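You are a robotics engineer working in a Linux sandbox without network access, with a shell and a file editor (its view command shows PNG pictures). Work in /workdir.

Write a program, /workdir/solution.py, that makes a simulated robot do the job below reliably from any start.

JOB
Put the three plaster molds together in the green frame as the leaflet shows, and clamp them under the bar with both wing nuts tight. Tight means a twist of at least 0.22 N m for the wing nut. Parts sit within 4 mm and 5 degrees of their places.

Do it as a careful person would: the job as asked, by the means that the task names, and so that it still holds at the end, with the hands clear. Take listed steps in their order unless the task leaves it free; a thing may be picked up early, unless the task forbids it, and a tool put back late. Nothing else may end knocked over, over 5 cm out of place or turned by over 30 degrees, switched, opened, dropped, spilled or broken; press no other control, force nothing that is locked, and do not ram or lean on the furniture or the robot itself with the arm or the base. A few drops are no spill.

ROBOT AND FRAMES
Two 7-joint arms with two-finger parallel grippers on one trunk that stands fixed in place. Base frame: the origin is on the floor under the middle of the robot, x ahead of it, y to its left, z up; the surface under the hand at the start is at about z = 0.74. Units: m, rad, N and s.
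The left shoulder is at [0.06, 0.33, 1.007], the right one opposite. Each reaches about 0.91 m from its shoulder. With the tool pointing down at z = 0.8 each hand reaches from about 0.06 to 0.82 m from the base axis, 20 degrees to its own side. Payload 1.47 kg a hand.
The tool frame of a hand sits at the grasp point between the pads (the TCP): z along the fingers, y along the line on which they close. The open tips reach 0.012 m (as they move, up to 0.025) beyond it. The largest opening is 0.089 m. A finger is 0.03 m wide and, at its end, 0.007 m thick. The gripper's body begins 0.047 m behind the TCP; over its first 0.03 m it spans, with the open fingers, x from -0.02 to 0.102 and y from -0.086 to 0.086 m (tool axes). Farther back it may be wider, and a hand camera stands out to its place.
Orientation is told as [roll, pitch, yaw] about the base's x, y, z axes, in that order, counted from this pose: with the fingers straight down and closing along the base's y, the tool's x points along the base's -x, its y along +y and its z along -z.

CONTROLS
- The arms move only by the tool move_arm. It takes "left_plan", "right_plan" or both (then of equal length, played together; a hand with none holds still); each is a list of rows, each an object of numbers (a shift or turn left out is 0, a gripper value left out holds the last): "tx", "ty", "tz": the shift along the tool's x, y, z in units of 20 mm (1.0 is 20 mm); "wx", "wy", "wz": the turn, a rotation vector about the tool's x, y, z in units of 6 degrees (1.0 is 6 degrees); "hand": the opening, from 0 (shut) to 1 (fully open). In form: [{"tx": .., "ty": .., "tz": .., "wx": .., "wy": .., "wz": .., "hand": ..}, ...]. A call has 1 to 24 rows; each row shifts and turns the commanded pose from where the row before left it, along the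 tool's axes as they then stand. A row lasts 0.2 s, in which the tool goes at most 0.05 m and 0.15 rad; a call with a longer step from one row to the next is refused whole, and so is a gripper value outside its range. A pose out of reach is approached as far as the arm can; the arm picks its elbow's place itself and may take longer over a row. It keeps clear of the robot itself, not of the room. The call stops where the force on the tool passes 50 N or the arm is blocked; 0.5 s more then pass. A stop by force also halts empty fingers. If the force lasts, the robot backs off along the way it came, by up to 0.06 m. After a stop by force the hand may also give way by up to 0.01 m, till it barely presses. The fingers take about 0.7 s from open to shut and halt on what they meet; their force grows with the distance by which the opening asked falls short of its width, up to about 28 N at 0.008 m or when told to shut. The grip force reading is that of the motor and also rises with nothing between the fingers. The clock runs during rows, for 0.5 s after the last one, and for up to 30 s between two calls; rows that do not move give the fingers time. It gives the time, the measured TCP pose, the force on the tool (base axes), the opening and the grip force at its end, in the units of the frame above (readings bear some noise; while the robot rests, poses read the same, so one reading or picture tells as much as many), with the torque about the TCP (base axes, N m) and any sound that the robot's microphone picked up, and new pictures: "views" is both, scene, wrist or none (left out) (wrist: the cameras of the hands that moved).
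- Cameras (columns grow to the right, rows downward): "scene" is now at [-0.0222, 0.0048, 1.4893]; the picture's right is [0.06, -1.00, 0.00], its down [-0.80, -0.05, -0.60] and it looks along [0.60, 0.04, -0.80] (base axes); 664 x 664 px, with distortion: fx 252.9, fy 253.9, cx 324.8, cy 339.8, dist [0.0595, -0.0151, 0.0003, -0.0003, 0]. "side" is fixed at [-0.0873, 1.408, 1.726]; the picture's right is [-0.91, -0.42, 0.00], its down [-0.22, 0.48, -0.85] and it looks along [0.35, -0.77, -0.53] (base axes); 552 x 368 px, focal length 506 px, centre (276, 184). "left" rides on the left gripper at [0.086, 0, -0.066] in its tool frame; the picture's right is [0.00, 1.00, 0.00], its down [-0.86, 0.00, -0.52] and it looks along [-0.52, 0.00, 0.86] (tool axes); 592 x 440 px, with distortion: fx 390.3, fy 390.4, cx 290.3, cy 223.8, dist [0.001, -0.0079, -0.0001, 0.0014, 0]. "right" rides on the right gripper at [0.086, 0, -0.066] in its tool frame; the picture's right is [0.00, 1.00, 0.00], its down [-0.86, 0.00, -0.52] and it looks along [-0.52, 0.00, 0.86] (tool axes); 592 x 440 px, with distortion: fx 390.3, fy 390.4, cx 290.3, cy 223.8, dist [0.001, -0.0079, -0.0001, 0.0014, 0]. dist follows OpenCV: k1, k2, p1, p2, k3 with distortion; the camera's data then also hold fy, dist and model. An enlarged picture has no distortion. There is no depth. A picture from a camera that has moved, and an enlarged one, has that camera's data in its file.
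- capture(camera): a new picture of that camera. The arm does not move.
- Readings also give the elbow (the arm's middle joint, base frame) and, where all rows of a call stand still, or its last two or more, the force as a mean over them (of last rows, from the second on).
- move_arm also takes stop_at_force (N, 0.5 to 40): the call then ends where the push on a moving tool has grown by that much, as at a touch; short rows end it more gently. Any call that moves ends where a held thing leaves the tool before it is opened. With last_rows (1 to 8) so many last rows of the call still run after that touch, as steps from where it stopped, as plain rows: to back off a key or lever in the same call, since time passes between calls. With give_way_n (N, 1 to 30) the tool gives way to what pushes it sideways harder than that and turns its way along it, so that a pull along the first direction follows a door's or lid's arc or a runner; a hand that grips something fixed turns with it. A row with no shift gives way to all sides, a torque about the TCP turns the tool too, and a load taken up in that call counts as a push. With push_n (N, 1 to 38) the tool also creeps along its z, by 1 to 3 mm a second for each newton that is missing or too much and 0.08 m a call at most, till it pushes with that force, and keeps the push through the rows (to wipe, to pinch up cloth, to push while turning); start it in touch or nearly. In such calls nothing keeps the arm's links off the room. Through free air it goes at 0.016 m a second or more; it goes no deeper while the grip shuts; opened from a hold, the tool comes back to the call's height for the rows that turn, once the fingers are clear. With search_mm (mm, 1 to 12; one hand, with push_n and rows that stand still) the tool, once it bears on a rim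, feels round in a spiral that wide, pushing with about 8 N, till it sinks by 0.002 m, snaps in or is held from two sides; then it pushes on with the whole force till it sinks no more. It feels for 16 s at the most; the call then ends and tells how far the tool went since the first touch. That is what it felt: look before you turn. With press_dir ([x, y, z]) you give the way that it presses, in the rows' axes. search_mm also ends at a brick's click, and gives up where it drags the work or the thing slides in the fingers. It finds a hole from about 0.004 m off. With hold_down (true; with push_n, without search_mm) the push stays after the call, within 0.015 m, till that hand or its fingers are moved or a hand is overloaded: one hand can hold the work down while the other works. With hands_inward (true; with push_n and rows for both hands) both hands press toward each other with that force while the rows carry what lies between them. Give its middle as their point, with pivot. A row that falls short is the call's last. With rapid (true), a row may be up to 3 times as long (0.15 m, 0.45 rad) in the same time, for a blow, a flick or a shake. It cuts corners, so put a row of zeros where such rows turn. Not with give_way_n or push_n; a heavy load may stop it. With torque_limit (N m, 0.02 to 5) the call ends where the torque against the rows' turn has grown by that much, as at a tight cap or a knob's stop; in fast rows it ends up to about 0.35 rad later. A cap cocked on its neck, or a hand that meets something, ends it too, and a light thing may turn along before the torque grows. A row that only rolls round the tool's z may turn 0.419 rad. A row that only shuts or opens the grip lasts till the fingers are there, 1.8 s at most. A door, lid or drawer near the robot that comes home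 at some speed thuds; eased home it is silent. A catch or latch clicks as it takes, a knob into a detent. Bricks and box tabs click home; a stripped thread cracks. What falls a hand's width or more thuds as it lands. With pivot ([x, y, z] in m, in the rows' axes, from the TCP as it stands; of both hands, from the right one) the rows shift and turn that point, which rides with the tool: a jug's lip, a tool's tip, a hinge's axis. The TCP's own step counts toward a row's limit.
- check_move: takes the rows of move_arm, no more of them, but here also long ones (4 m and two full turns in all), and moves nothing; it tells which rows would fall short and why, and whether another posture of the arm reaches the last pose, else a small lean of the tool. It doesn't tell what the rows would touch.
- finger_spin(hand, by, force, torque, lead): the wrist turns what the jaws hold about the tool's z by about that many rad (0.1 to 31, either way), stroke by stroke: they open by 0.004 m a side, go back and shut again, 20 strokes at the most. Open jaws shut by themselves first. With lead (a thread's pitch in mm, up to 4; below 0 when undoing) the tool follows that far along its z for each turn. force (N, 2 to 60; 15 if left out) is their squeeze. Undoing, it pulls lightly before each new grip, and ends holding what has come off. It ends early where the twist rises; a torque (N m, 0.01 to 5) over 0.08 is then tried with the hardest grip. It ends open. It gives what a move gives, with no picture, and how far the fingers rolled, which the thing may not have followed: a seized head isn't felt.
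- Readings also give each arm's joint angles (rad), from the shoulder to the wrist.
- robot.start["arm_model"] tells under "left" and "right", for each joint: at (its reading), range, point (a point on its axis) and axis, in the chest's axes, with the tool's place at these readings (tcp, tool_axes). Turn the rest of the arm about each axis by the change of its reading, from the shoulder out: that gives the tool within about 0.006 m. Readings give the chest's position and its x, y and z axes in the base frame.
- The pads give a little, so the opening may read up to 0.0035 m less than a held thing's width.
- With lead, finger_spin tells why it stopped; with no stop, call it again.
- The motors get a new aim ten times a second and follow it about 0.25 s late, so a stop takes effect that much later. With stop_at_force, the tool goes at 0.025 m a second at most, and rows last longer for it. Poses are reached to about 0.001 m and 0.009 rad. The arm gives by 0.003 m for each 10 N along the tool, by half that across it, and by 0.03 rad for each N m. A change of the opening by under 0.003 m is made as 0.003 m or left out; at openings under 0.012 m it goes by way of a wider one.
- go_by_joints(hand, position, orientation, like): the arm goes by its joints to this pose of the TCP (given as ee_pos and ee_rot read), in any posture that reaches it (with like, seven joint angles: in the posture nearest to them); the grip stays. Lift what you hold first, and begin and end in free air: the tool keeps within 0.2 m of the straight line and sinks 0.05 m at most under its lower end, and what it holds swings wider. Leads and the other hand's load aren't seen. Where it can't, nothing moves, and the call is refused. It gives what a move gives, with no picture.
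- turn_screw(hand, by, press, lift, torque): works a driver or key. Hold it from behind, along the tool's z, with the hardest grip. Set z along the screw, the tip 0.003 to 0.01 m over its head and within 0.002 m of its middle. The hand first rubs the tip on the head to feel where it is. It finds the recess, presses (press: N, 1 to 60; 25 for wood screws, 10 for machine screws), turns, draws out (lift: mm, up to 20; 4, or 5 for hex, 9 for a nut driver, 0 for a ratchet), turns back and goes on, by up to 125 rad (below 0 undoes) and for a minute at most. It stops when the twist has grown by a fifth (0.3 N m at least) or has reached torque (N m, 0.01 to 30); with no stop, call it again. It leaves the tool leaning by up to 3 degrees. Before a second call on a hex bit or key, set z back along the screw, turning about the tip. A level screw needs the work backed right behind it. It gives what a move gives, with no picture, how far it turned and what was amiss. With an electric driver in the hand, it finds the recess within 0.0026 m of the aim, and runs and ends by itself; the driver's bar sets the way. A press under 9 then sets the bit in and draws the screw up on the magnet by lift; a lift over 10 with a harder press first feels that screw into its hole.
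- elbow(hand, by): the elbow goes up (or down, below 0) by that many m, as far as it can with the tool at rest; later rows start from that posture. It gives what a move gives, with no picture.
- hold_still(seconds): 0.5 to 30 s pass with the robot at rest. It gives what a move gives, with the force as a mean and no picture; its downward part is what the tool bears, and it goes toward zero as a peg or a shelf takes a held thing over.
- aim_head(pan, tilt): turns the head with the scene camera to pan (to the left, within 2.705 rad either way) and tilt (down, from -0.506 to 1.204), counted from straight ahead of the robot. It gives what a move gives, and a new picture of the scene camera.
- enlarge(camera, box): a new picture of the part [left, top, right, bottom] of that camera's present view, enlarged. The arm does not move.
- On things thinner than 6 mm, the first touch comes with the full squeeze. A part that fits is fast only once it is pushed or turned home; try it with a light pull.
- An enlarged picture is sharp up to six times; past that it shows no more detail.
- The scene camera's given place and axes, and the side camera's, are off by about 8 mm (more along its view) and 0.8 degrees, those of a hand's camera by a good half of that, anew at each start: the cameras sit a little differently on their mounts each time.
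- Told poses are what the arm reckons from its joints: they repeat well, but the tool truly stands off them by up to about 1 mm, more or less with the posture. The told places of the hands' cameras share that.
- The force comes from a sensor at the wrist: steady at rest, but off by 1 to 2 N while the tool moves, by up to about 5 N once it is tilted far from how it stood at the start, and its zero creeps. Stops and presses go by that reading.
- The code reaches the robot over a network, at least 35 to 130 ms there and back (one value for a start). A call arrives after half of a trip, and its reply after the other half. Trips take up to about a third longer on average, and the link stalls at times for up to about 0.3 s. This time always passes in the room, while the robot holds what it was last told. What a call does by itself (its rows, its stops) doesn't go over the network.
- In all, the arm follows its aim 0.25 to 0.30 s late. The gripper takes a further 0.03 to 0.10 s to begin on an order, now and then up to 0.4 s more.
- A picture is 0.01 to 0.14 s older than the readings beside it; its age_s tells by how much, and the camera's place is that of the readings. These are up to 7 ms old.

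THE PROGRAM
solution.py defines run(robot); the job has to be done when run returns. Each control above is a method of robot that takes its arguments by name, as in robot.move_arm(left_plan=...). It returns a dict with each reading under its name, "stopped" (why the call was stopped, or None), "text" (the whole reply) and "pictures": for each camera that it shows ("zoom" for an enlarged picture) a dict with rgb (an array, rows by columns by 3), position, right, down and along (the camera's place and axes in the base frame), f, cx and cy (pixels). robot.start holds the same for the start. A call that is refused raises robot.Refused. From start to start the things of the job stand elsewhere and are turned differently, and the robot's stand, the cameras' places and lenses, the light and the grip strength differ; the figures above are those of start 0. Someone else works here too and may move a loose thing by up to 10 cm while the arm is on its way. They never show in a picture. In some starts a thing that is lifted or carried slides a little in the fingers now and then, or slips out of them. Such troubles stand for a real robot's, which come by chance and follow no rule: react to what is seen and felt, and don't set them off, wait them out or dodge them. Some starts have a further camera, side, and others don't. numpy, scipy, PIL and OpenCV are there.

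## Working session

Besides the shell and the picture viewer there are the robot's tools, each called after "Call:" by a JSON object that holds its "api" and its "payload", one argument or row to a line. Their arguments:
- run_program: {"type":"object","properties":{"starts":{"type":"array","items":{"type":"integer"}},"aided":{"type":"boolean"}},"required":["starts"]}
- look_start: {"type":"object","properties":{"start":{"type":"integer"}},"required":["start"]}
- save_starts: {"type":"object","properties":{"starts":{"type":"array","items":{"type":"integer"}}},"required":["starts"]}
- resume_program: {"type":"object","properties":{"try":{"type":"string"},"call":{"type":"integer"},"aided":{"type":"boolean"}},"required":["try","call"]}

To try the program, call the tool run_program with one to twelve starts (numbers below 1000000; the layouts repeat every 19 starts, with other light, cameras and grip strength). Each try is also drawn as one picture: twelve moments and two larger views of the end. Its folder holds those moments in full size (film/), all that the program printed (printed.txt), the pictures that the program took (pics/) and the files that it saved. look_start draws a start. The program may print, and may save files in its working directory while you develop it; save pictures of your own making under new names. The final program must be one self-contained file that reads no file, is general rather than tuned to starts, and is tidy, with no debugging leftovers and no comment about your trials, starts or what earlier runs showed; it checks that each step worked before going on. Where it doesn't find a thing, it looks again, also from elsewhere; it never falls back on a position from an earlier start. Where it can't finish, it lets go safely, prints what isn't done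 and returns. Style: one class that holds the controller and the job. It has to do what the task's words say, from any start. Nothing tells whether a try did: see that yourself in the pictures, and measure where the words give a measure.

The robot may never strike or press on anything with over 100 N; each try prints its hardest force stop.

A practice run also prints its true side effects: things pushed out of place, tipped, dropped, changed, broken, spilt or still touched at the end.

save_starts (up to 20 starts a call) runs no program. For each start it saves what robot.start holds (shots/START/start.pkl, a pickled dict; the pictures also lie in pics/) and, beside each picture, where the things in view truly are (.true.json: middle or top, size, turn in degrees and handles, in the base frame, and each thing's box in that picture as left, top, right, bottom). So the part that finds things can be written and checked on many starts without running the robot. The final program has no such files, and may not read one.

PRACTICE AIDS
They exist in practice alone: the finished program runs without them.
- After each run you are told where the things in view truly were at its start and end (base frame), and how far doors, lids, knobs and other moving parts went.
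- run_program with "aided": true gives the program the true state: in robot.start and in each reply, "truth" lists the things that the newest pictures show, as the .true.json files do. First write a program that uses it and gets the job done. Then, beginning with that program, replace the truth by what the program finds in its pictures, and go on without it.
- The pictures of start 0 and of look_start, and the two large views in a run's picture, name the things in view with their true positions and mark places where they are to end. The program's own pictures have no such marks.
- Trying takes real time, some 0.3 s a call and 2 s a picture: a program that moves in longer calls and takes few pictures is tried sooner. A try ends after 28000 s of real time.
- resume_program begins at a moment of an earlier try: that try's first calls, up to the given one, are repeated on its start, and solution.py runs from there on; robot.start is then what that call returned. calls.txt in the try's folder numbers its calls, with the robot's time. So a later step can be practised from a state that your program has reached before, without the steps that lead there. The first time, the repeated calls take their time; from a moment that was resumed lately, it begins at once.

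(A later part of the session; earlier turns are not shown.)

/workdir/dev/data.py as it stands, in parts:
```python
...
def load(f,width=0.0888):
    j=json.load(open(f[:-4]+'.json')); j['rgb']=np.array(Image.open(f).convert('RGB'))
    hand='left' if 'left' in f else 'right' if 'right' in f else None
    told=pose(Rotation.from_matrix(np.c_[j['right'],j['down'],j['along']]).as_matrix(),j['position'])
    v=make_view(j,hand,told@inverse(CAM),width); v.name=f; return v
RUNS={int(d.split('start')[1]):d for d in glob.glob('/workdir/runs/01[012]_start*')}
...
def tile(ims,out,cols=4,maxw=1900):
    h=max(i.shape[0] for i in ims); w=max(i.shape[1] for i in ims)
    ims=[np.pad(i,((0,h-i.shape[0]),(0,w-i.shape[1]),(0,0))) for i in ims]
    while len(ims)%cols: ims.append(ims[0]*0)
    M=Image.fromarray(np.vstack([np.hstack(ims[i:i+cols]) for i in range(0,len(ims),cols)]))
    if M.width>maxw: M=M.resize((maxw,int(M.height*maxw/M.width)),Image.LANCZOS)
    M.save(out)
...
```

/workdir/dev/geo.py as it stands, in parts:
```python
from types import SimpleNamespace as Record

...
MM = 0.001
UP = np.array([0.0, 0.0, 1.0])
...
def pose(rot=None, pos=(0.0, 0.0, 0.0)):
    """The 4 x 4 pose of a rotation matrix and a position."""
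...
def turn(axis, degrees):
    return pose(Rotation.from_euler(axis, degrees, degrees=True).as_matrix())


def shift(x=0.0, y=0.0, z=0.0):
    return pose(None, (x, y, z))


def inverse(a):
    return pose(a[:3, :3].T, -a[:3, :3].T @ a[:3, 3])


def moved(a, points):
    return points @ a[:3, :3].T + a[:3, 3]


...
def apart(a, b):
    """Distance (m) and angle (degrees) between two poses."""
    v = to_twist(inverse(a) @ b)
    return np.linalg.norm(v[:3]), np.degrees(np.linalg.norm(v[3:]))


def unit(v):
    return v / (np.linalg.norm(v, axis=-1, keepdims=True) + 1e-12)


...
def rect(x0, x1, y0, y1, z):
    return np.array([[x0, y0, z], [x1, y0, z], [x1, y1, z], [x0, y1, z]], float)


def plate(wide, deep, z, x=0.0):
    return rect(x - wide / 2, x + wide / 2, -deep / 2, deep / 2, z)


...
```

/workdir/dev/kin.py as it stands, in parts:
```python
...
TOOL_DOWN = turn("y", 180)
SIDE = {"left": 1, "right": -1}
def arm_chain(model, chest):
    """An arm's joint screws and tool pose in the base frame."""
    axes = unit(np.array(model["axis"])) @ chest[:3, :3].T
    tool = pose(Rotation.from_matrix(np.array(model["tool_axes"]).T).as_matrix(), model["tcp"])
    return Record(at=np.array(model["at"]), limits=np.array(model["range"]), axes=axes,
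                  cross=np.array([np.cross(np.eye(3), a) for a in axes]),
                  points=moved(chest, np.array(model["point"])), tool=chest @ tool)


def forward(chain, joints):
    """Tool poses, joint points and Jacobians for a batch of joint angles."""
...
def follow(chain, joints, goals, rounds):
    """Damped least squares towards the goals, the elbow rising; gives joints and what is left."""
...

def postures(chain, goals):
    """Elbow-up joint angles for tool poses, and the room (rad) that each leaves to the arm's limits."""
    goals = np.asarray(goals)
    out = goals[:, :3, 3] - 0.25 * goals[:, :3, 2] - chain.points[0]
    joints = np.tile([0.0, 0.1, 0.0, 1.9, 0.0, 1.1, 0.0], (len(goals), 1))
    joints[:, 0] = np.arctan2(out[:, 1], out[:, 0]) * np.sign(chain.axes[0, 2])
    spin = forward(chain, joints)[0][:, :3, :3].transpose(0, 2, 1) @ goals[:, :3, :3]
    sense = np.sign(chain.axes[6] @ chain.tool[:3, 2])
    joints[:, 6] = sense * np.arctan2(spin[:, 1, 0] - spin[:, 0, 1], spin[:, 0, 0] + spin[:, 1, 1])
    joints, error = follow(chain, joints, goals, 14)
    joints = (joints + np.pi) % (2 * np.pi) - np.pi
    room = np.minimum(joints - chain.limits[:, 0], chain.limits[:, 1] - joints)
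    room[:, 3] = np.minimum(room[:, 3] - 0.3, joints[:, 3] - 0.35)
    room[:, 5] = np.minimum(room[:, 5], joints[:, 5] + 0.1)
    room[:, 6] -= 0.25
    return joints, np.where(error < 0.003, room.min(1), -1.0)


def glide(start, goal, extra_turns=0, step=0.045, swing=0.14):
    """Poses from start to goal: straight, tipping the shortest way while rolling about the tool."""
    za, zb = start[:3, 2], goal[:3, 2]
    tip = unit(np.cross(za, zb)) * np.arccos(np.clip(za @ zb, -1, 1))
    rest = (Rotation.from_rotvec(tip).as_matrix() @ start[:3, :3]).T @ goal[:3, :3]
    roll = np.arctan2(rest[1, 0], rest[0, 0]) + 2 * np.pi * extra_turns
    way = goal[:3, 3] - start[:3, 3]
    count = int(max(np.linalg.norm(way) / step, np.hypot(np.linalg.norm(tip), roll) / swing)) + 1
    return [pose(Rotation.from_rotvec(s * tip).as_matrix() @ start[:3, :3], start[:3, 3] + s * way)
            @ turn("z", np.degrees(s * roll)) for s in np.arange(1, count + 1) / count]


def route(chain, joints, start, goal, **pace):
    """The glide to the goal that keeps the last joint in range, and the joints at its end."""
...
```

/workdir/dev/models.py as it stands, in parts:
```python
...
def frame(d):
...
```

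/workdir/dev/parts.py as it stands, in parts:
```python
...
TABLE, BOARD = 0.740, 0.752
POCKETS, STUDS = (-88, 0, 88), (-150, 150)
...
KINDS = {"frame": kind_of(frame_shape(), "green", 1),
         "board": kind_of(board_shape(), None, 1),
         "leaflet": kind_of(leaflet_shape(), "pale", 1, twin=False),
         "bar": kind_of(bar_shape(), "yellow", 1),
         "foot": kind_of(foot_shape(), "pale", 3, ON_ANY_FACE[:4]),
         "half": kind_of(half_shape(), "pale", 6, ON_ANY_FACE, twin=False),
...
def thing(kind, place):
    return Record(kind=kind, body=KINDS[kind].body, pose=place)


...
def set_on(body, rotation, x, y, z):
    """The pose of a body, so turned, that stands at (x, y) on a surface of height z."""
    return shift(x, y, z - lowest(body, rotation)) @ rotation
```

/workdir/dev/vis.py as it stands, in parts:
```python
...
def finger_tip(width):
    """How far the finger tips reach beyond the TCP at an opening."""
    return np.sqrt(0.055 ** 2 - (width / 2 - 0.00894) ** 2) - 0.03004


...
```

View /tmp/a.png

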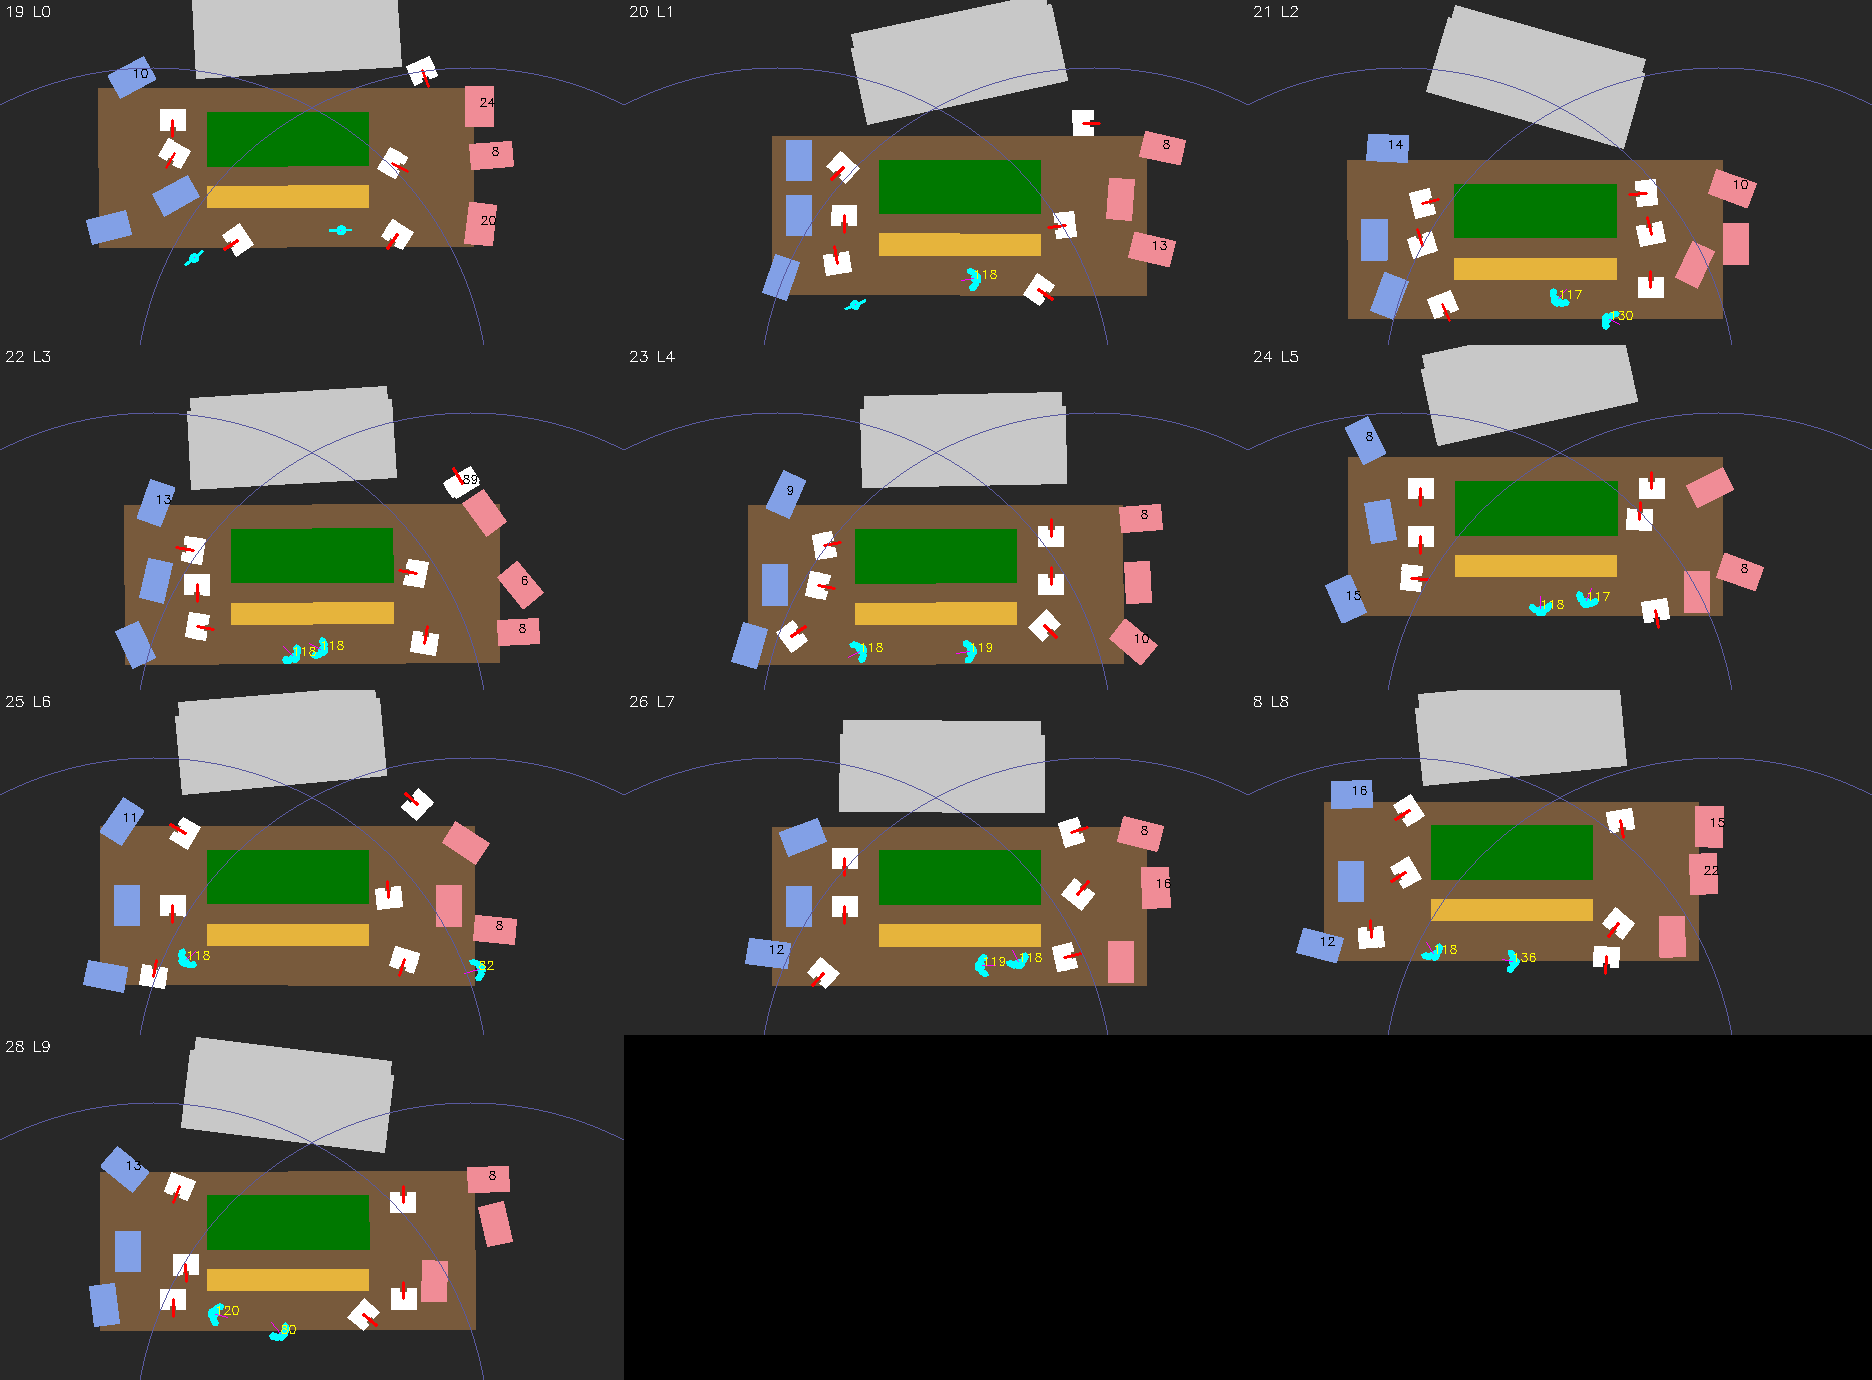

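View /tmp/b.png

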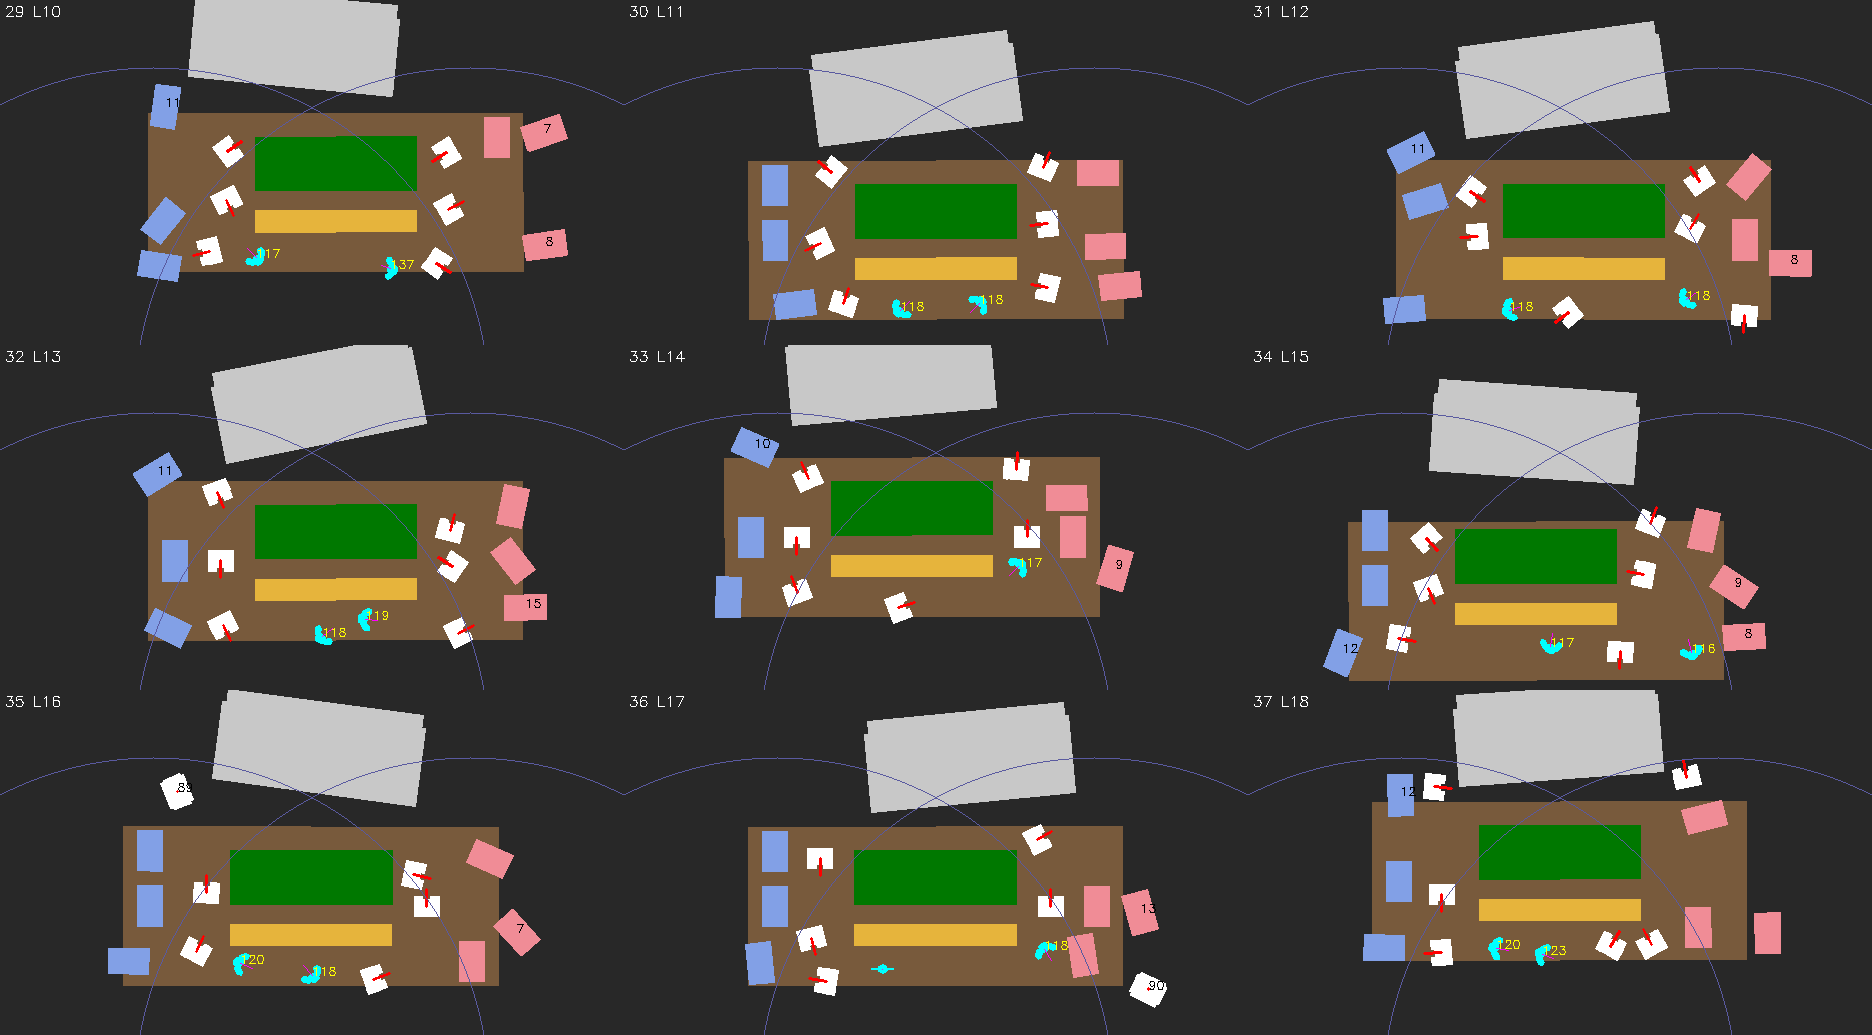

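```bash
cd /workdir/dev; cat > /tmp/k.py <<'EOF'
from data import *
st=pickle.load(open('/workdir/shots/0/start.pkl','rb'))
chest=pose(np.array(st['chest axes']).T,st['chest position'])
ch=arm_chain(st['arm_model']['left'],chest)
print(ch.limits.T, '\n', ch.points*1000,'\n',ch.axes, '\n', ch.tool)
for x,lean in ((0.3,0),(0.4,0),(0.6,0),(0.74,0),(0.74,15),(0.74,30),(0.8,30),(0.4,60),(0.4,30),(0.4,-30),(0.35,-60)):
    g=shift(x,0.3,0.78)@turn('y',-lean)@turn('z',180)@TOOL_DOWN
    q,r=postures(ch,[g]); t,p,j=forward(ch,q)
    print(x,lean,q[0],r, 'p4..7',(p[0,3:][:,[0,2]]*1000).round().tolist(), j[0,3:,4])
EOF
./py /tmp/k.py
```

```text
[[-3.05 -2.02 -3.05 -0.05 -3.05 -1.66 -3.05]
 [ 3.05  2.06  3.05  3.16  3.05  3.11  3.05]] 
 [[  59.97  330.12 1006.9 ]
 [  59.97  330.12 1006.9 ]
 [ -34.66  401.99 1274.7 ]
 [  11.05  386.1  1295.1 ]
 [ 336.    253.63 1281.6 ]
 [ 336.    253.63 1281.6 ]
 [ 405.61  223.06 1184.6 ]] 
 [[ 0.    0.   -1.  ]
 [ 0.6   0.8   0.  ]
 [ 0.32 -0.25 -0.91]
 [ 0.37  0.92 -0.12]
 [-0.88  0.39  0.26]
 [ 0.4   0.92 -0.  ]
 [-0.    0.    1.  ]] 
 [[-1.   -0.    0.    0.41]
 [-0.    1.   -0.    0.22]
 [-0.   -0.   -1.    1.03]
 [ 0.    0.    0.    1.  ]]
0.3 0 [ 0.12 -0.36 -0.    3.05  0.    0.46  0.12] [-0.19] p4..7 [[5.0, 1299.0], [225.0, 1027.0], [225.0, 1027.0], [300.0, 930.0]] [-0.44  0.06  0.9 ]
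0.4 0 [ 0.09 -0.02  0.    2.71  0.    0.45  0.09] [0.15] p4..7 [[106.0, 1301.0], [324.0, 1027.0], [324.0, 1027.0], [400.0, 930.0]] [-0.44  0.04  0.9 ]
0.6 0 [ 0.06  0.5   0.    1.95 -0.    0.7   0.06] [0.8] p4..7 [[245.0, 1240.0], [524.0, 1027.0], [524.0, 1027.0], [600.0, 930.0]] [-0.64  0.04  0.77]
0.74 0 [ 0.04  0.96  0.    1.14 -0.    1.04  0.04] [0.79] p4..7 [[329.0, 1133.0], [664.0, 1027.0], [664.0, 1027.0], [740.0, 930.0]] [-0.86  0.04  0.5 ]
0.74 15 [ 0.05  0.77 -0.    1.56 -0.02  0.55  0.06] [0.65] p4..7 [[302.0, 1180.0], [603.0, 999.0], [603.0, 999.0], [701.0, 925.0]] [-0.72  0.03  0.69]
0.74 30 [ 0.07  0.72 -0.03  1.82 -0.05  0.09  0.11] [0.19] p4..7 [[292.0, 1193.0], [551.0, 956.0], [551.0, 956.0], [665.0, 910.0]] [-0.57  0.01  0.82]
0.8 30 [ 0.06  0.89 -0.02  1.5  -0.04  0.23  0.08] [0.33] p4..7 [[320.0, 1152.0], [611.0, 956.0], [611.0, 956.0], [725.0, 910.0]] [-0.69  0.02  0.73]
0.4 60 [-0.18  0.97  0.32  2.95  0.13 -1.82 -0.2 ] [-1.72] p4..7 [[329.0, 1131.0], [149.0, 839.0], [149.0, 839.0], [270.0, 855.0]] [0.69 0.19 0.7 ]
0.4 30 [-0.32  0.07  0.55  3.06  0.29 -0.51 -0.08] [-0.41] p4..7 [[130.0, 1296.0], [211.0, 956.0], [211.0, 956.0], [325.0, 910.0]] [-0.02  0.04  1.  ]
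0.4 -30 [0.06 0.31 0.   2.22 0.04 1.13 0.04] [0.63] p4..7 [[200.0, 1269.0], [458.0, 1032.0], [458.0, 1032.0], [475.0, 910.0]] [-0.57  0.04  0.82]
0.35 -60 [0.06 0.63 0.   1.94 0.05 1.63 0.03] [0.92] p4..7 [[274.0, 1213.0], [526.0, 969.0], [526.0, 969.0], [480.0, 855.0]] [-0.55  0.03  0.84]
```

```bash
cd /workdir/dev; python - <<'EOF'
import re
t=open('kin.py').read()
old=t[t.index('def postures'):t.index('def glide')]
new='''def postures(chain, goals):
    """Elbow-up joint angles for tool poses, and the room (rad) that each leaves to the arm's limits."""
    out = goals[:, :3, 3] - 0.25 * goals[:, :3, 2] - chain.points[0]
    joints = np.tile([0.0, 0.1, 0.0, 1.9, 0.0, 1.1, 0.0], (len(goals), 1))
    joints[:, 0] = np.arctan2(out[:, 1], out[:, 0]) * np.sign(chain.axes[0, 2])
    spin = forward(chain, joints)[0][:, :3, :3].transpose(0, 2, 1) @ goals[:, :3, :3]
    joints[:, 6] = chain.sense * np.arctan2(spin[:, 1, 0] - spin[:, 0, 1], spin[:, 0, 0] + spin[:, 1, 1])
    joints, error = follow(chain, joints, goals, 14)
    joints = (joints + np.pi) % (2 * np.pi) - np.pi
    room = np.minimum(joints - chain.limits[:, 0], chain.limits[:, 1] - joints) - (0, 0, 0, 0.1, 0.5, 0, 0.25)
    room[:, [3, 5]] = np.minimum(room[:, [3, 5]], joints[:, [3, 5]] - (0.45, 0.15))
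    return joints, np.where(error < 0.003, room.min(1), -1.0)


'''
t=t.replace(old,new)
t=t.replace('''    return Record(at=np.array(model["at"]), limits=np.array(model["range"]), axes=axes,
                  cross=np.array([np.cross(np.eye(3), a) for a in axes]),
                  points=moved(chest, np.array(model["point"])), tool=chest @ tool)''','''    return Record(at=np.array(model["at"]), limits=np.array(model["range"]), axes=axes,
                  cross=np.array([np.cross(np.eye(3), a) for a in axes]),
                  points=moved(chest, np.array(model["point"])), tool=chest @ tool,
                  sense=np.sign(np.dot(model["axis"][6], tool[:3, 2])))''')
open('kin.py','w').write(t)
EOF
cat > plan.py <<'EOF'
from geo import *
from parts import *
from vis import *
from kin import *
# ---------------------------------------------------------------- room to move

ORIGIN, CELLS = np.array([0.0, -0.8, TABLE]), (1100, 1600)
GAP = 3 * MM


def skin(low, high, step):
    """Points on the faces of the frustum between two rects."""
    counts = (np.ptp(np.r_[low, high], axis=0) / step).astype(int) + 2
    grid = np.stack(np.meshgrid(*[np.linspace(0, 1, n) for n in counts]), -1).reshape(-1, 3)
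    grid = grid[(grid % 1 == 0).any(1)]
    first, last = (loop[0] + grid * (loop[2] - loop[0]) for loop in (low, high))
    return first + grid[:, 2:] * (last - first)


@lru_cache(maxsize=None)
def hand_skin(width, gap=GAP):
    """Points on a hand, in the tool's frame, whose fingers move between a width and a gap beyond it."""
    inner, outer, tip = width / 2 / MM, (width / 2 + gap) / MM, finger_tip(width) / MM
    pad = ((12.5, 7, 0), (15, 7, 3), (15, 7, 40))
    link = ((9, 7, 7), (9, 12.5, 10), (10, 12.5, 47), (10, 31, 64), (10, 41, 84), (10, 41, 100))
    patches = []
    for side in (-1, 1):
        for profile, step in ((pad, 4.5), (link, 8)):
            cuts = [rect(-x, x, side * inner, side * (outer + y), tip - back) for x, y, back in profile]
            patches += [skin(a, b, step) for a, b in zip(cuts, cuts[1:])]
    for low, high, step in ((rect(-25, 25, -53, 53, -47), rect(-35, 35, -53, 53, -150), 11),
                            (rect(30, 110, -27, 27, -46), rect(30, 114, -27, 27, -102), 11),
                            (rect(-59, -30, -19, 19, -88), rect(-59, -30, -19, 19, -132), 11),
                            (plate(90, 90, -150), plate(100, 100, -300), 22)):
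        patches.append(skin(low, high, step))
    return (np.vstack(patches) * MM).astype(np.float32)


def relief(scene):
    """The heights of the things' tops (mm over the table) on a grid of 1 mm."""
    top = np.zeros(CELLS, np.uint8)
    for item in scene:
        for solid in item.body.solids:
            corners = (moved(item.pose, solid) - ORIGIN) / MM
            low = corners.min(0)[:2].astype(int).clip(0, CELLS)
            high = (corners.max(0)[:2].astype(int) + 2).clip(0, CELLS)
            patch = top[low[0]:high[0], low[1]:high[1]]
            x, y = np.ogrid[low[0]:high[0], low[1]:high[1]]
            roof = np.full(patch.shape, min(corners[:, 2].max(), 254))
            for a, b, c, d in np.unique(ConvexHull(corners).equations.round(4), axis=0):
                if c > -0.2:
                    roof = np.minimum(roof, (0.5 * np.hypot(a, b) - a * x - b * y - d) / max(c, 1e-3))
            outline = cv2.convexHull(np.rint(corners[:, 1::-1] - low[::-1]).astype(np.int32))
            if patch.size:
                inside = cv2.fillConvexPoly(np.zeros_like(patch), outline, 1)
                np.maximum(patch, inside * np.rint(roof.clip(0)).astype(np.uint8), out=patch)
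    return top


def make_site(scene, *without):
    """The relief of a scene, bare and widened by several margins."""
    top = relief([item for item in scene if not any(item is other for other in without)])
    tight, easy = (cv2.dilate(top, cv2.getStructuringElement(cv2.MORPH_ELLIPSE, (n, n))) for n in (5, 13))
    wide, far = (cv2.dilate(top, np.ones((n, n), np.uint8)) for n in (37, 111))
    return Record(top=top, tight=tight, easy=easy, wide=wide, far=far)


def depth_in(top, points):
    """How far the deepest of each set of points (axes before points) lies under a relief."""
    x, y = (((points[..., k, :] - ORIGIN[k]) / MM + 0.5).astype(np.int32).clip(0, CELLS[k] - 1) for k in (0, 1))
    return (top[x, y] * np.float32(MM) - points[..., 2, :]).max(-1) + TABLE


def carried(poses, points):
    poses = np.asarray(poses, np.float32)
    return poses[..., :3, :3] @ points.T.astype(np.float32) + poses[..., :3, 3:]


def backed_off(tools, distance):
    """Tool poses moved as nearly upwards as they can be along their pads."""
    across, out = tools[..., :3, 1], tools.copy()
    out[..., :3, 3] += distance * unit(UP - across * across[..., 2:])
    return out


def passage(site, chain, joints, start, goal, points):
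    """The poses that lead the hand's points from start to goal, over everything in between."""
    level = np.array([start] + route(chain, joints, start, goal, step=0.03)[0])
    z = level[:, 2, 3] + (depth_in(site.wide, carried(level, points)) + 0.02).clip(0)
    z = np.maximum(z, np.minimum(np.maximum(np.r_[z[1:], 0], np.r_[0, z[:-1]]), z + 0.03))
    for _ in range(len(z) ** 2):
        z[1:-1] = np.maximum(z[1:-1], (z[:-2] + z[2:]) / 2)
    level[:, 2, 3] = z
    poses = glide(start, level[0]) + [level[0]]
    for a, b in zip(level, level[1:]):
        poses += glide(a, b, swing=0.145)
    return poses + [level[-1]] + glide(level[-1], goal)


# ---------------------------------------------------------------- grasps

def grasp_pose(axis, side, angle, anchor, across, past, width):
    """The tool's pose in a thing's frame. It closes along an axis, comes at an angle about it, and has
    its tips so far (mm) across and past an anchor."""
    closing = side * np.eye(3)[axis]
    ahead = Rotation.from_rotvec(np.radians(angle) * np.eye(3)[axis]).apply(-np.eye(3)[1 if axis == 2 else 2])
    tips = pose(np.c_[np.cross(closing, ahead), closing, ahead], np.multiply(anchor, MM))
    return tips @ shift(across * MM, 0, past * MM - finger_tip(width))


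def block_grasps(size, axes):
    """Grasps of a block (mm) along the axes, given with their costs; small or lopsided holds cost more."""
    grasps, half = [], np.array(size) / 2
    pad = np.stack(np.meshgrid(np.arange(-14, 15, 2), 0, np.arange(-39, 0, 2)), -1).reshape(-1, 3)
    for (axis, extra), side, angle, across, past in product(axes.items(), (1, -1), range(0, 360, 15),
                                                             (0, 10, -10, 20, -20), (4, 0, -5, -11, -18)):
        width = size[axis] * MM
        tool = grasp_pose(axis, side, angle, (0, 0, 0), across, past, width)
        touch = moved(tool, pad * MM + finger_tip(width) * UP) / MM
        touch = touch[(np.abs(touch) < half).all(1)]
        if len(touch) > 45 and half @ np.abs(tool[:3, 2]) + past < 44:
            weak = 2.5 * max(0, 1 - len(touch) / 110) + (np.linalg.norm(touch.mean(0)) / 25) ** 2
            grasps.append(Record(tool=tool, width=width, cost=extra + weak, final=axis == min(axes)))
    return grasps


def nut_grasps():
    """A nut is screwed on by the faces of its wings, and turned over by their tips."""
    grasps = [Record(tool=grasp_pose(1, side, 0, (0, 0, 0), 0, -2, 0.0033), width=0.0033, cost=0.0, final=True)
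              for side in (1, -1)]
    for side, angle, across, past in product((1, -1), range(0, 360, 5), (0, 5, -5, 9, -9), (3.5, 5, 8)):
        grasps.append(Record(tool=grasp_pose(0, side, angle, (0, 0, 2.4), across, past, 0.046), width=0.046,
                             cost=(across / 12) ** 2 + (8 - past) / 5, final=False))
    return grasps


def pinches(nut):
    """Plumb grasps for a nut that lies askew, good only for moving it to level ground."""
    grasps = []
    for axis, yaw, low in product((0, 2), (90, 270), (-8, -5, -2, 1, 4)):
        heading = turn("z", np.degrees(np.arctan2(nut.pose[1, axis], nut.pose[0, axis])) + yaw) @ TOOL_DOWN
        across = moved(nut.pose, nut.body.corners) @ heading[:3, 1]
        width = round(np.ptp(across), 3)
        middle = nut.pose[:3, 3] + heading[:3, 1] * (across.min() + width / 2 - nut.pose[:3, 3] @ heading[:3, 1])
        tool = shift(*middle) @ shift(z=low * MM + finger_tip(width)) @ heading
        grasps.append(Record(tool=inverse(nut.pose) @ tool, width=width, cost=3 + low / 4, final=False))
    return grasps


GRASPS = {"foot": block_grasps((52, 84, 22), {0: 0, 1: 5, 2: 1}),
          "collar": block_grasps((52, 84, 24), {0: 0, 1: 5, 2: 1}),
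          "half": block_grasps((52, 43, 66), {0: 0, 1: 1.5, 2: 3}),
          "bar": block_grasps((60, 44, 18), {1: 0, 2: 1}),
          "nut": nut_grasps()}


# ---------------------------------------------------------------- planning

def lean_cost(tools):
    lean, roll = np.degrees(np.arccos(-tools[..., 2, 2].clip(-1, 1))), np.abs(tools[..., 2, 1])
    return np.where((lean < 68) & (roll < 0.6), lean / 30, np.inf)


def crowding(site, tools, width):
    """The cost of the hand's coming near to things at the tool poses; infinite where it would touch."""
    points = carried(tools, hand_skin(width))
    depth = depth_in(site.tight, points)
    near = np.maximum(depth_in(site.easy, points), depth)
    askew = (depth < 0) & (np.abs(tools[:, 2, 1]) > 0.05)
    for distance in (0.02, 0.045):
        later = depth_in(site.tight, carried(backed_off(tools[askew], distance), hand_skin(width)))
        depth[askew] = np.maximum(depth[askew], later)
    return np.where(depth < -0.7 * MM, 1.5 * np.clip(near / (5 * MM) + 0.7, 0, 1), np.inf)


def straining(site, chain, tools):
    """The cost of an arm's reaching the tool poses and rising from them; infinite where it can't."""
    both = np.r_[tools, shift(z=0.07) @ tools @ shift(z=-0.02)]
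    joints, room = postures(chain, both)
    _, points, jacobians = forward(chain, joints)
    forearm = points[:, 4, :, None] + jacobians[:, 3:, 4, None] * np.array([0.0, 0.08, 0.16])
    own_side = np.minimum(*(np.sign(chain.points[0, 1]) * y for y in (both[:, 1, 3], points[:, 4, 1]))) > -0.22
    room = np.where(own_side & (depth_in(site.far, forearm) < -0.07), room, -1).reshape(2, -1).min(0)
    return np.where(room > 0, 2 * (1 - room / 0.4).clip(0), np.inf)


def effort(site, chains, tools, holds):
    """The costs of the holds (grasps by a hand) at their tool poses."""
    cost = lean_cost(tools)
    for width in {hold.width for hold in holds}:
        some = np.isfinite(cost) & [hold.width == width for hold in holds]
        cost[some] += crowding(site, tools[some], width)
    for hand, chain in chains.items():
        some = np.isfinite(cost) & [hold.hand == hand for hold in holds]
        if some.any():
            cost[some] += straining(site, chain, tools[some])
    return cost


def holds_at(site, chains, place, holds):
    """The holds that work on a thing at a place, with the effort added to their costs, best first."""
    costs = effort(site, chains, place @ np.array([hold.tool for hold in holds]), holds) if holds else []
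    found = [Record(**dict(vars(hold), cost=hold.cost + cost)) for hold, cost in zip(holds, costs) if cost < np.inf]
    return sorted(found, key=lambda hold: hold.cost)


def by_either_hand(grasps):
    return [Record(hand=hand, **vars(grasp)) for grasp in grasps for hand in SIDE]


def best_move(site, chains, holds, targets, extras, limit=np.inf):
    """The cheapest hold and target, with a cost under the limit; None if there is none."""
    if not holds:
        return None
    tools = (np.array(targets)[:, None] @ np.array([hold.tool for hold in holds])).reshape(-1, 4, 4)
    known = np.add.outer(extras, [hold.cost for hold in holds]).ravel()
    least, best = known + lean_cost(tools), None
    for some in np.array_split(np.argsort(least), len(least) // 120 + 1)[:50]:
        if least[some[0]] >= limit:
            break
        costs = known[some] + effort(site, chains, tools[some], [holds[k % len(holds)] for k in some])
        if costs.min() < limit:
            limit, (target, hold) = costs.min(), divmod(some[costs.argmin()], len(holds))
            best = Record(cost=limit, hold=holds[hold], target=targets[target])
    return best


def free_spots(site, board, item):
    """Places on the bare board with room for a thing, and their costs: roomy and near ones cost less."""
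    bare = cv2.distanceTransform((site.top == round((BOARD - TABLE) / MM)).astype(np.uint8), cv2.DIST_L2, 3)
    x, y = np.mgrid[0:CELLS[0]:5, 0:CELLS[1]:5].reshape(2, -1)
    room = bare[x, y] * MM - min(np.linalg.norm(item.body.high[:2]), 0.045)
    places, spots, costs = np.c_[x, y][room > 0] * MM + ORIGIN[:2], [], []
    cost = 2 * (1 - room[room > 0] / 0.04).clip(0) + np.linalg.norm(places - item.pose[:2, 3], axis=1)
    while len(spots) < 14 and cost.size and cost.min() < np.inf:
        spots.append(places[cost.argmin()])
        costs.append(cost.min())
        cost[np.linalg.norm(places - spots[-1], axis=1) < 0.06] = np.inf
    return np.array(spots), np.array(costs)


def few_of(holds, count):
    """The best holds that differ in hand or direction."""
    kept = []
    for hold in sorted(holds, key=lambda hold: hold.cost):
        if all(hold.hand != other.hand or apart(hold.tool, other.tool)[1] > 12 for other in kept):
            kept.append(hold)
        if len(kept) == count:
            break
    return kept
EOF
sed -i 's/^from types import SimpleNamespace as Record/from functools import lru_cache\nfrom itertools import product\nfrom types import SimpleNamespace as Record/' geo.py
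./py -c "
import time; t=time.time()
from plan import *
print(time.time()-t, {k:len(v) for k,v in GRASPS.items()}, len(hand_skin(0.052)))"
```

```text
2.2661004066467285 {'foot': 2104, 'collar': 2204, 'half': 3200, 'bar': 1648, 'nut': 2162} 2288
```

```bash
cd /workdir/dev; python - <<'EOF'
t=open('plan.py').read()
t=t.replace("cost=extra + weak, final=axis == min(axes)))","cost=extra + weak, final=True))")
t+='''

BARE = make_site([])


def on_bare_table(item, rest, holds):
    return holds_at(BARE, {}, set_on(item.body, rest, 0.5, 0.0, TABLE), holds)


def lay_down(site, chains, spots, item, holds, rest, slants, onward, limit):
    """The best move to a spot where a thing, let go at one of the slants, comes to a rest from which
    one of the onward holds (None: no matter) can take it."""
    places = np.array([set_on(item.body, turn("z", yaw) @ rest, *spot, BOARD)
                       for spot, _ in spots for yaw in range(0, 360, 20)]).reshape(-1, 4, 4)
    costs = np.repeat([cost for _, cost in spots], 18)
    costs[depth_in(site.easy, carried(places, item.body.points)) > MM] = np.inf
    if onward is not None:
        some = costs < limit
        costs[some] += np.min([hold.cost + effort(site, chains, places[some] @ hold.tool, [hold] * some.sum())
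                               for hold in onward], axis=0)
    best, some = None, costs < limit
    for slant in slants if some.any() else ():
        usable = [hold.origin for hold in on_bare_table(item, rest @ turn("x", slant), holds)[:40]]
        targets = [set_on(item.body, pose(place[:3, :3]) @ turn("x", slant), *place[:2, 3], BOARD)
                   for place in places[some]]
        best = best_move(site, chains, usable, targets, costs[some] + (slant / 22) ** 2, limit) or best
        limit = best.cost if best else limit
    return best


def ways_to_lie(kind):
    """The rests that a kind is laid down on, from upright to upside down, each with its slants."""
    if kind == "nut":
        return [[(np.eye(4), (0, 18, -18, 24, -24, 29, -29, 34, -34))], [(turn("x", a), (0,)) for a in (119, -119)]]
    rests = ([(0, 0)], [(90, 0), (-90, 0), (0, 90), (0, -90)], [(180, 0)])
    return [[(turn("xy", rest), (0,)) for rest in tier] for tier in rests]


def move_on(site, chains, spots, item, holds, goals):
    """The best move by one of the holds: to a goal, or else to a spot from where the thing can get there."""
    best = best_move(site, chains, [hold for hold in holds if hold.final], goals, np.zeros(len(goals)))
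    if best:
        best.final = True
    if not holds or (best and best.cost < 7):
        return best
    final = by_either_hand(grasp for grasp in GRASPS[item.kind] if grasp.final)
    onward = [hold for goal in goals for hold in holds_at(site, chains, goal, final)]
    for tier in ways_to_lie(item.kind):
        for rest, slants in tier:
            usable = few_of(on_bare_table(item, rest, onward), 6)
            if usable:
                best = lay_down(site, chains, spots, item, holds, rest, slants, usable,
                                best.cost - 1 if best else np.inf) or best
        if best:
            break
        onward = [Record(**dict(vars(hold), cost=hold.cost + (slant / 22) ** 2))
                  for rest, slants in tier for slant in slants
                  for hold in on_bare_table(item, rest @ turn("x", slant), by_either_hand(GRASPS[item.kind]))]
    return best


def move_aside(site, chains, spots, item, holds):
    """The best move that takes a thing to one of the spots, lying much as it does."""
    upwards = item.pose[2, :3]
    rests = [rest for tier in ways_to_lie(item.kind) for rest, _ in tier if rest[2, :3] @ upwards > 0.8]
    for rest in rests + [pose(item.pose[:3, :3])] * (item.kind == "nut"):
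        best = lay_down(site, chains, spots, item, holds, rest, (0,), None, np.inf)
        if best:
            return best
    return None
'''
t=t.replace('''    found = [Record(**dict(vars(hold), cost=hold.cost + cost)) for hold, cost in zip(holds, costs) if cost < np.inf]''','''    found = [Record(**dict(vars(hold), cost=hold.cost + cost, origin=hold))
             for hold, cost in zip(holds, costs) if cost < np.inf]''')
t=t.replace("best = Record(cost=limit, hold=holds[hold], target=targets[target])","best = Record(cost=limit, hold=holds[hold], target=targets[target], final=False)")
t=t.replace("def free_spots(site, board, item):","def free_spots(site, item):")
t=t.replace('''    places, spots, costs = np.c_[x, y][room > 0] * MM + ORIGIN[:2], [], []''','''    places, spots = np.c_[x, y][room > 0] * MM + ORIGIN[:2], []''')
t=t.replace('''        spots.append(places[cost.argmin()])
        costs.append(cost.min())
        cost[np.linalg.norm(places - spots[-1], axis=1) < 0.06] = np.inf
    return np.array(spots), np.array(costs)''','''        spots.append((places[cost.argmin()], cost.min()))
        cost[np.linalg.norm(places - spots[-1][0], axis=1) < 0.06] = np.inf
    return spots''')
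open('plan.py','w').write(t)
EOF
cat >> parts.py <<'EOF'


def slots(kind, xs, y, z, yaw=0):
    return kind, [shift(x * MM, y * MM, z * MM) @ turn("z", yaw) for x in xs]


STEPS = {"feet": slots("foot", POCKETS, 0, 21),
         "far halves": slots("half", POCKETS, 21, 60),
         "near halves": slots("half", POCKETS, -21, 60, 180),
         "collars": slots("collar", POCKETS, 0, 101),
         "bar": slots("bar", (0,), 0, 122),
         "wing nuts": slots("nut", STUDS, 0, 150)}
EOF
cat > /tmp/p.py <<'EOF'
from data import *
from plan import *
def chains_of(s):
    st=pickle.load(open(f'/workdir/shots/{s%19}/start.pkl','rb'))
    chest=pose(np.array(st['chest axes']).T,st['chest position'])
    return {h:arm_chain(st['arm_model'][h],chest) for h in SIDE}
lean=lambda t: round(np.degrees(np.arccos(np.clip(-t[2,2],-1,1))))
for s in (list(map(int,sys.argv[1:])) or sorted(RUNS,key=lambda s:s%19)):
    m,vp,th=pickle.load(open(f'/tmp/scene{s}.pkl','rb')); scene=[thing(k,p) for k,p in th]; chains=chains_of(s)
    frame=scene[0]; board=[t for t in scene if t.kind=='board'][0]; board.pose=frame.pose@shift(0,-0.06,0); board.pose[2,3]=BOARD
    done=set(); out=[]; T0=time.time()
    for name,(kind,sl) in STEPS.items():
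        sl=list(sl); n=0
        while sl and n<8:
            n+=1; t0=time.time()
            goals=[frame.pose@x@sp for x in sl for sp in (KINDS[kind].spins if kind!='nut' else [turn('z',a) for a in range(0,360,90)])]
            opts=[]
            cand=[t for t in scene if t.kind==kind and id(t) not in done]
            pre=[]
            for it in cand:
                site=make_site(scene,it); holds=holds_at(site,chains,it.pose,by_either_hand(GRASPS[kind]+(pinches(it) if kind=='nut' else [])))
                mv=best_move(site,chains,[h for h in holds if h.final],goals,np.zeros(len(goals)))
                if mv: mv.final=True; opts.append((mv,it))
                pre.append((it,site,holds))
            if not opts or min(o[0].cost for o in opts)>7:
                for it,site,holds in pre:
                    sp=free_spots(site,it)
                    mv=move_on(site,chains,sp,it,holds,goals)
                    if not mv and kind=='nut':
                        mv=move_aside(site,chains,sp,it,holds)
                        if mv: mv.cost+=20
                    if mv: opts.append((mv,it))
            if not opts: out.append(f'FAIL {name} {[(t.pose[:3,3].round(2).tolist(),len(h)) for t,_,h in pre]}'); break
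            mv,it=min(opts,key=lambda o:o[0].cost)
            a,b=it.pose@mv.hold.tool,mv.target@mv.hold.tool
            out.append(f'{kind[0]}{mv.hold.hand[0]}{"" if mv.final else "*"}{mv.cost:.1f}'+(f'[{lean(a)}>{lean(b)} w{mv.hold.width*1000:.0f}]' if lean(a)+lean(b)>25 or not mv.final or mv.hold.width>0.06 else '')+(f'({time.time()-t0:.0f}s)' if time.time()-t0>8 else ''))
            it.pose=mv.target
            if mv.final:
                done.add(id(it)); sl.pop(int(np.argmin([np.linalg.norm((frame.pose@x)[:3,3]-it.pose[:3,3]) for x in sl])))
            elif kind=='nut' and it.pose[2,2]>0.8:
                it.pose=set_on(it.body,turn('z',np.degrees(np.arctan2(it.pose[1,0],it.pose[0,0]))),*it.pose[:2,3],BOARD)
            elif kind=='nut' and mv.cost>20:
                it.pose=set_on(it.body,turn('z',np.degrees(np.arctan2(it.pose[1,0],it.pose[0,0])))@turn('x',119),*it.pose[:2,3],BOARD)
    print(s,f'L{s%19} {time.time()-T0:.0f}s',' '.join(out),flush=True)
EOF
timeout 550 ./py /tmp/p.py 19 20 21
```

```text
19 L0 29s fl0.6 fl2.3[13>15 w52] fl2.5 hr0.3 hl0.4 hr0.6 hl1.1 hl1.3 hr*3.9[15>15 w52] hl0.4 cr0.3 cr0.7 cr1.8[28>15 w52] bl0.5 nl0.1 nl*1.4[1>0 w3] nr0.0
20 L1 27s fl0.7 fl2.3[15>15 w52] fl2.8[16>15 w52] hl0.3 hr0.4 hl0.4 hr0.4 hr0.4 hr0.6 cr0.1 cr0.3 cr0.5 bl0.5 nr0.8 nr*9.2[59>31 w46] nr0.0
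21 L2 41s fl1.1 fl2.7 fl4.2 hl0.3 hl0.4 hl0.6 hr0.4 hl0.9 hl2.5 cr0.4 cr1.0[15>15 w52] cr2.2 br0.5 nr*12.2[2>1 w46] nr*7.6[54>31 w46] nr0.0 nl*12.5[19>1 w46] nl*7.6[54>31 w46] nl0.0
```

```bash
cd /workdir/dev; (timeout 570 ./py /tmp/p.py 22 23 24 25 26 8 28 29 > /tmp/o1.txt 2>&1 &) ; timeout 570 ./py /tmp/p.py 30 31 32 33 34 35 36 37 > /tmp/o2.txt 2>&1; sleep 20; cat /tmp/o1.txt /tmp/o2.txt
```

```text
22 L3 45s fl1.1 fl2.7 fl3.4[30>30 w52] hr0.3 hl0.4 hl1.5 hl1.9 hr2.9 hr*7.8[45>45 w43] hr0.6 cr0.0 cr0.5 cr1.6 bl0.5 nl*12.4[2>1 w46](8s) nl*7.6[54>31 w46] nl0.0 nr*12.5[2>1 w46] nr*7.6[54>31 w46] nr0.0
23 L4 45s fl0.9 fl2.7 fl4.9[16>15 w52] hl0.3 hl0.4 hr0.6 hl0.5 hr0.9 hl3.5 cr0.3 cr2.0 cr2.5 bl0.5 nl*11.8[1>1 w46] nl*7.6[54>31 w46] nl0.0 nr*11.8[1>1 w46] nr*7.6[54>31 w46] nr0.0
24 L5 45s fl0.5 fl2.5 fl2.8 hl0.3 hl0.4 hl0.6 hr0.4 hl0.4 hl0.9 cr0.0 cr0.5 cr0.7 bl0.5 nr*12.0[1>1 w46] nr*7.6[54>31 w46] nr0.0 nl*12.2[2>1 w46] nl*7.6[54>31 w46] nl0.0
25 L6 35s fl0.9 fl2.6 fl3.3[15>15 w52] hl0.3 hl0.4 hl0.6 hl0.4 hr0.4 hl2.7 cr0.0 cr0.2 cr0.6 br0.5 nr*9.1[0>58 w46] nr0.0 nl*13.7[1>1 w46] nl*7.8[54>31 w46] nl0.0
26 L7 45s fl0.6 fl2.4[15>15 w52] fl3.4[28>15 w52] hr0.3 hr0.4 hl0.6 hl0.4 hr1.5 hl1.5[15>15 w52] cr0.3 cr0.6 cr1.3[15>15 w52] bl0.5 nl*11.7[1>1 w46](9s) nl*7.6[54>31 w46] nl0.0 nl*11.5[1>1 w46] nl*7.7[54>31 w46] nr0.0
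30 L11 36s fl0.6 fl2.3[15>15 w52] fl4.6[16>15 w52] hr0.3 hr0.4 hr0.6 hl0.4 hl0.5 hr2.3 cr0.0 cr0.5 cr1.8 bl0.5 nr*9.4[54>31 w46] nl0.0 nr*11.8[2>1 w46] nr*7.6[54>31 w46] nr0.0
31 L12 34s fl1.0 fl2.7 fl5.0[30>30 w52] hl0.3 hl0.4 hl0.4 hr0.4 hr0.6 hr2.9[15>15 w52] cr0.0 cr0.4 cr0.6 bl0.5 nr*9.2[54>31 w46] nr0.0 nr*15.6[13>14 w46] nr*7.6[54>31 w46] nr0.0
32 L13 45s fl1.0 fl2.3[13>15 w52] fl3.7[30>30 w52] hr0.3 hr0.4 hr0.6 hr0.4 hl0.4 hr2.6 cr0.1 cr0.3 cr0.6 bl0.5 nl*11.9[1>1 w46](8s) nl*7.6[54>31 w46] nl0.0 nl*12.4[4>4 w46] nl*7.7[54>31 w46] nr0.0
33 L14 35s fl0.6 fl2.6 fl2.7 hl0.3 hl0.4 hr0.6 hl0.4 hr0.4 hl1.3 cr0.0 cr0.1 cr0.6 bl0.5 nl*3.8[47>22 w46] nl0.0 nl*12.7[0>2 w26] nl*7.6[54>31 w46] nr0.0
34 L15 46s fl0.5 fl2.4[15>15 w52] fl3.3[16>15 w52] hr0.3 hl0.4 hr0.6 hl0.4 hl1.0 hl2.6 cr0.0 cr0.5 cr2.0 br0.5 nr*12.3[2>1 w46](8s) nr*7.6[54>31 w46] nr0.0 nr*15.8[11>14 w46] nr*7.8[54>31 w46] nl0.0
Traceback (most recent call last):
  File "/tmp/p.py", line 28, in <module>
    mv=move_on(site,chains,sp,it,holds,goals)
  File "/workdir/dev/plan.py", line 302, in move_on
    best = lay_down(site, chains, spots, item, holds, rest, slants, usable,
           ~~~~~~~~^^^^^^^^^^^^^^^^^^^^^^^^^^^^^^^^^^^^^^^^^^^^^^^^^^^^^^^^
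  File "/workdir/dev/plan.py", line 269, in lay_down
    costs[some] += np.min([hold.cost + effort(site, chains, places[some] @ hold.tool, [hold] * some.sum())
                                       ~~~~~~^^^^^^^^^^^^^^^^^^^^^^^^^^^^^^^^^^^^^^^^^^^^^^^^^^^^^^^^^^^^^
  File "/workdir/dev/plan.py", line 194, in effort
    some = np.isfinite(cost) & [hold.hand == hand for hold in holds]
           ~~~~~~~~~~~~~~~~~~^~~~~~~~~~~~~~~~~~~~~~~~~~~~~~~~~~~~~~~
TypeError: ufunc 'bitwise_and' not supported for the input types, and the inputs could not be safely coerced to any supported types according to the casting rule ''safe''
```

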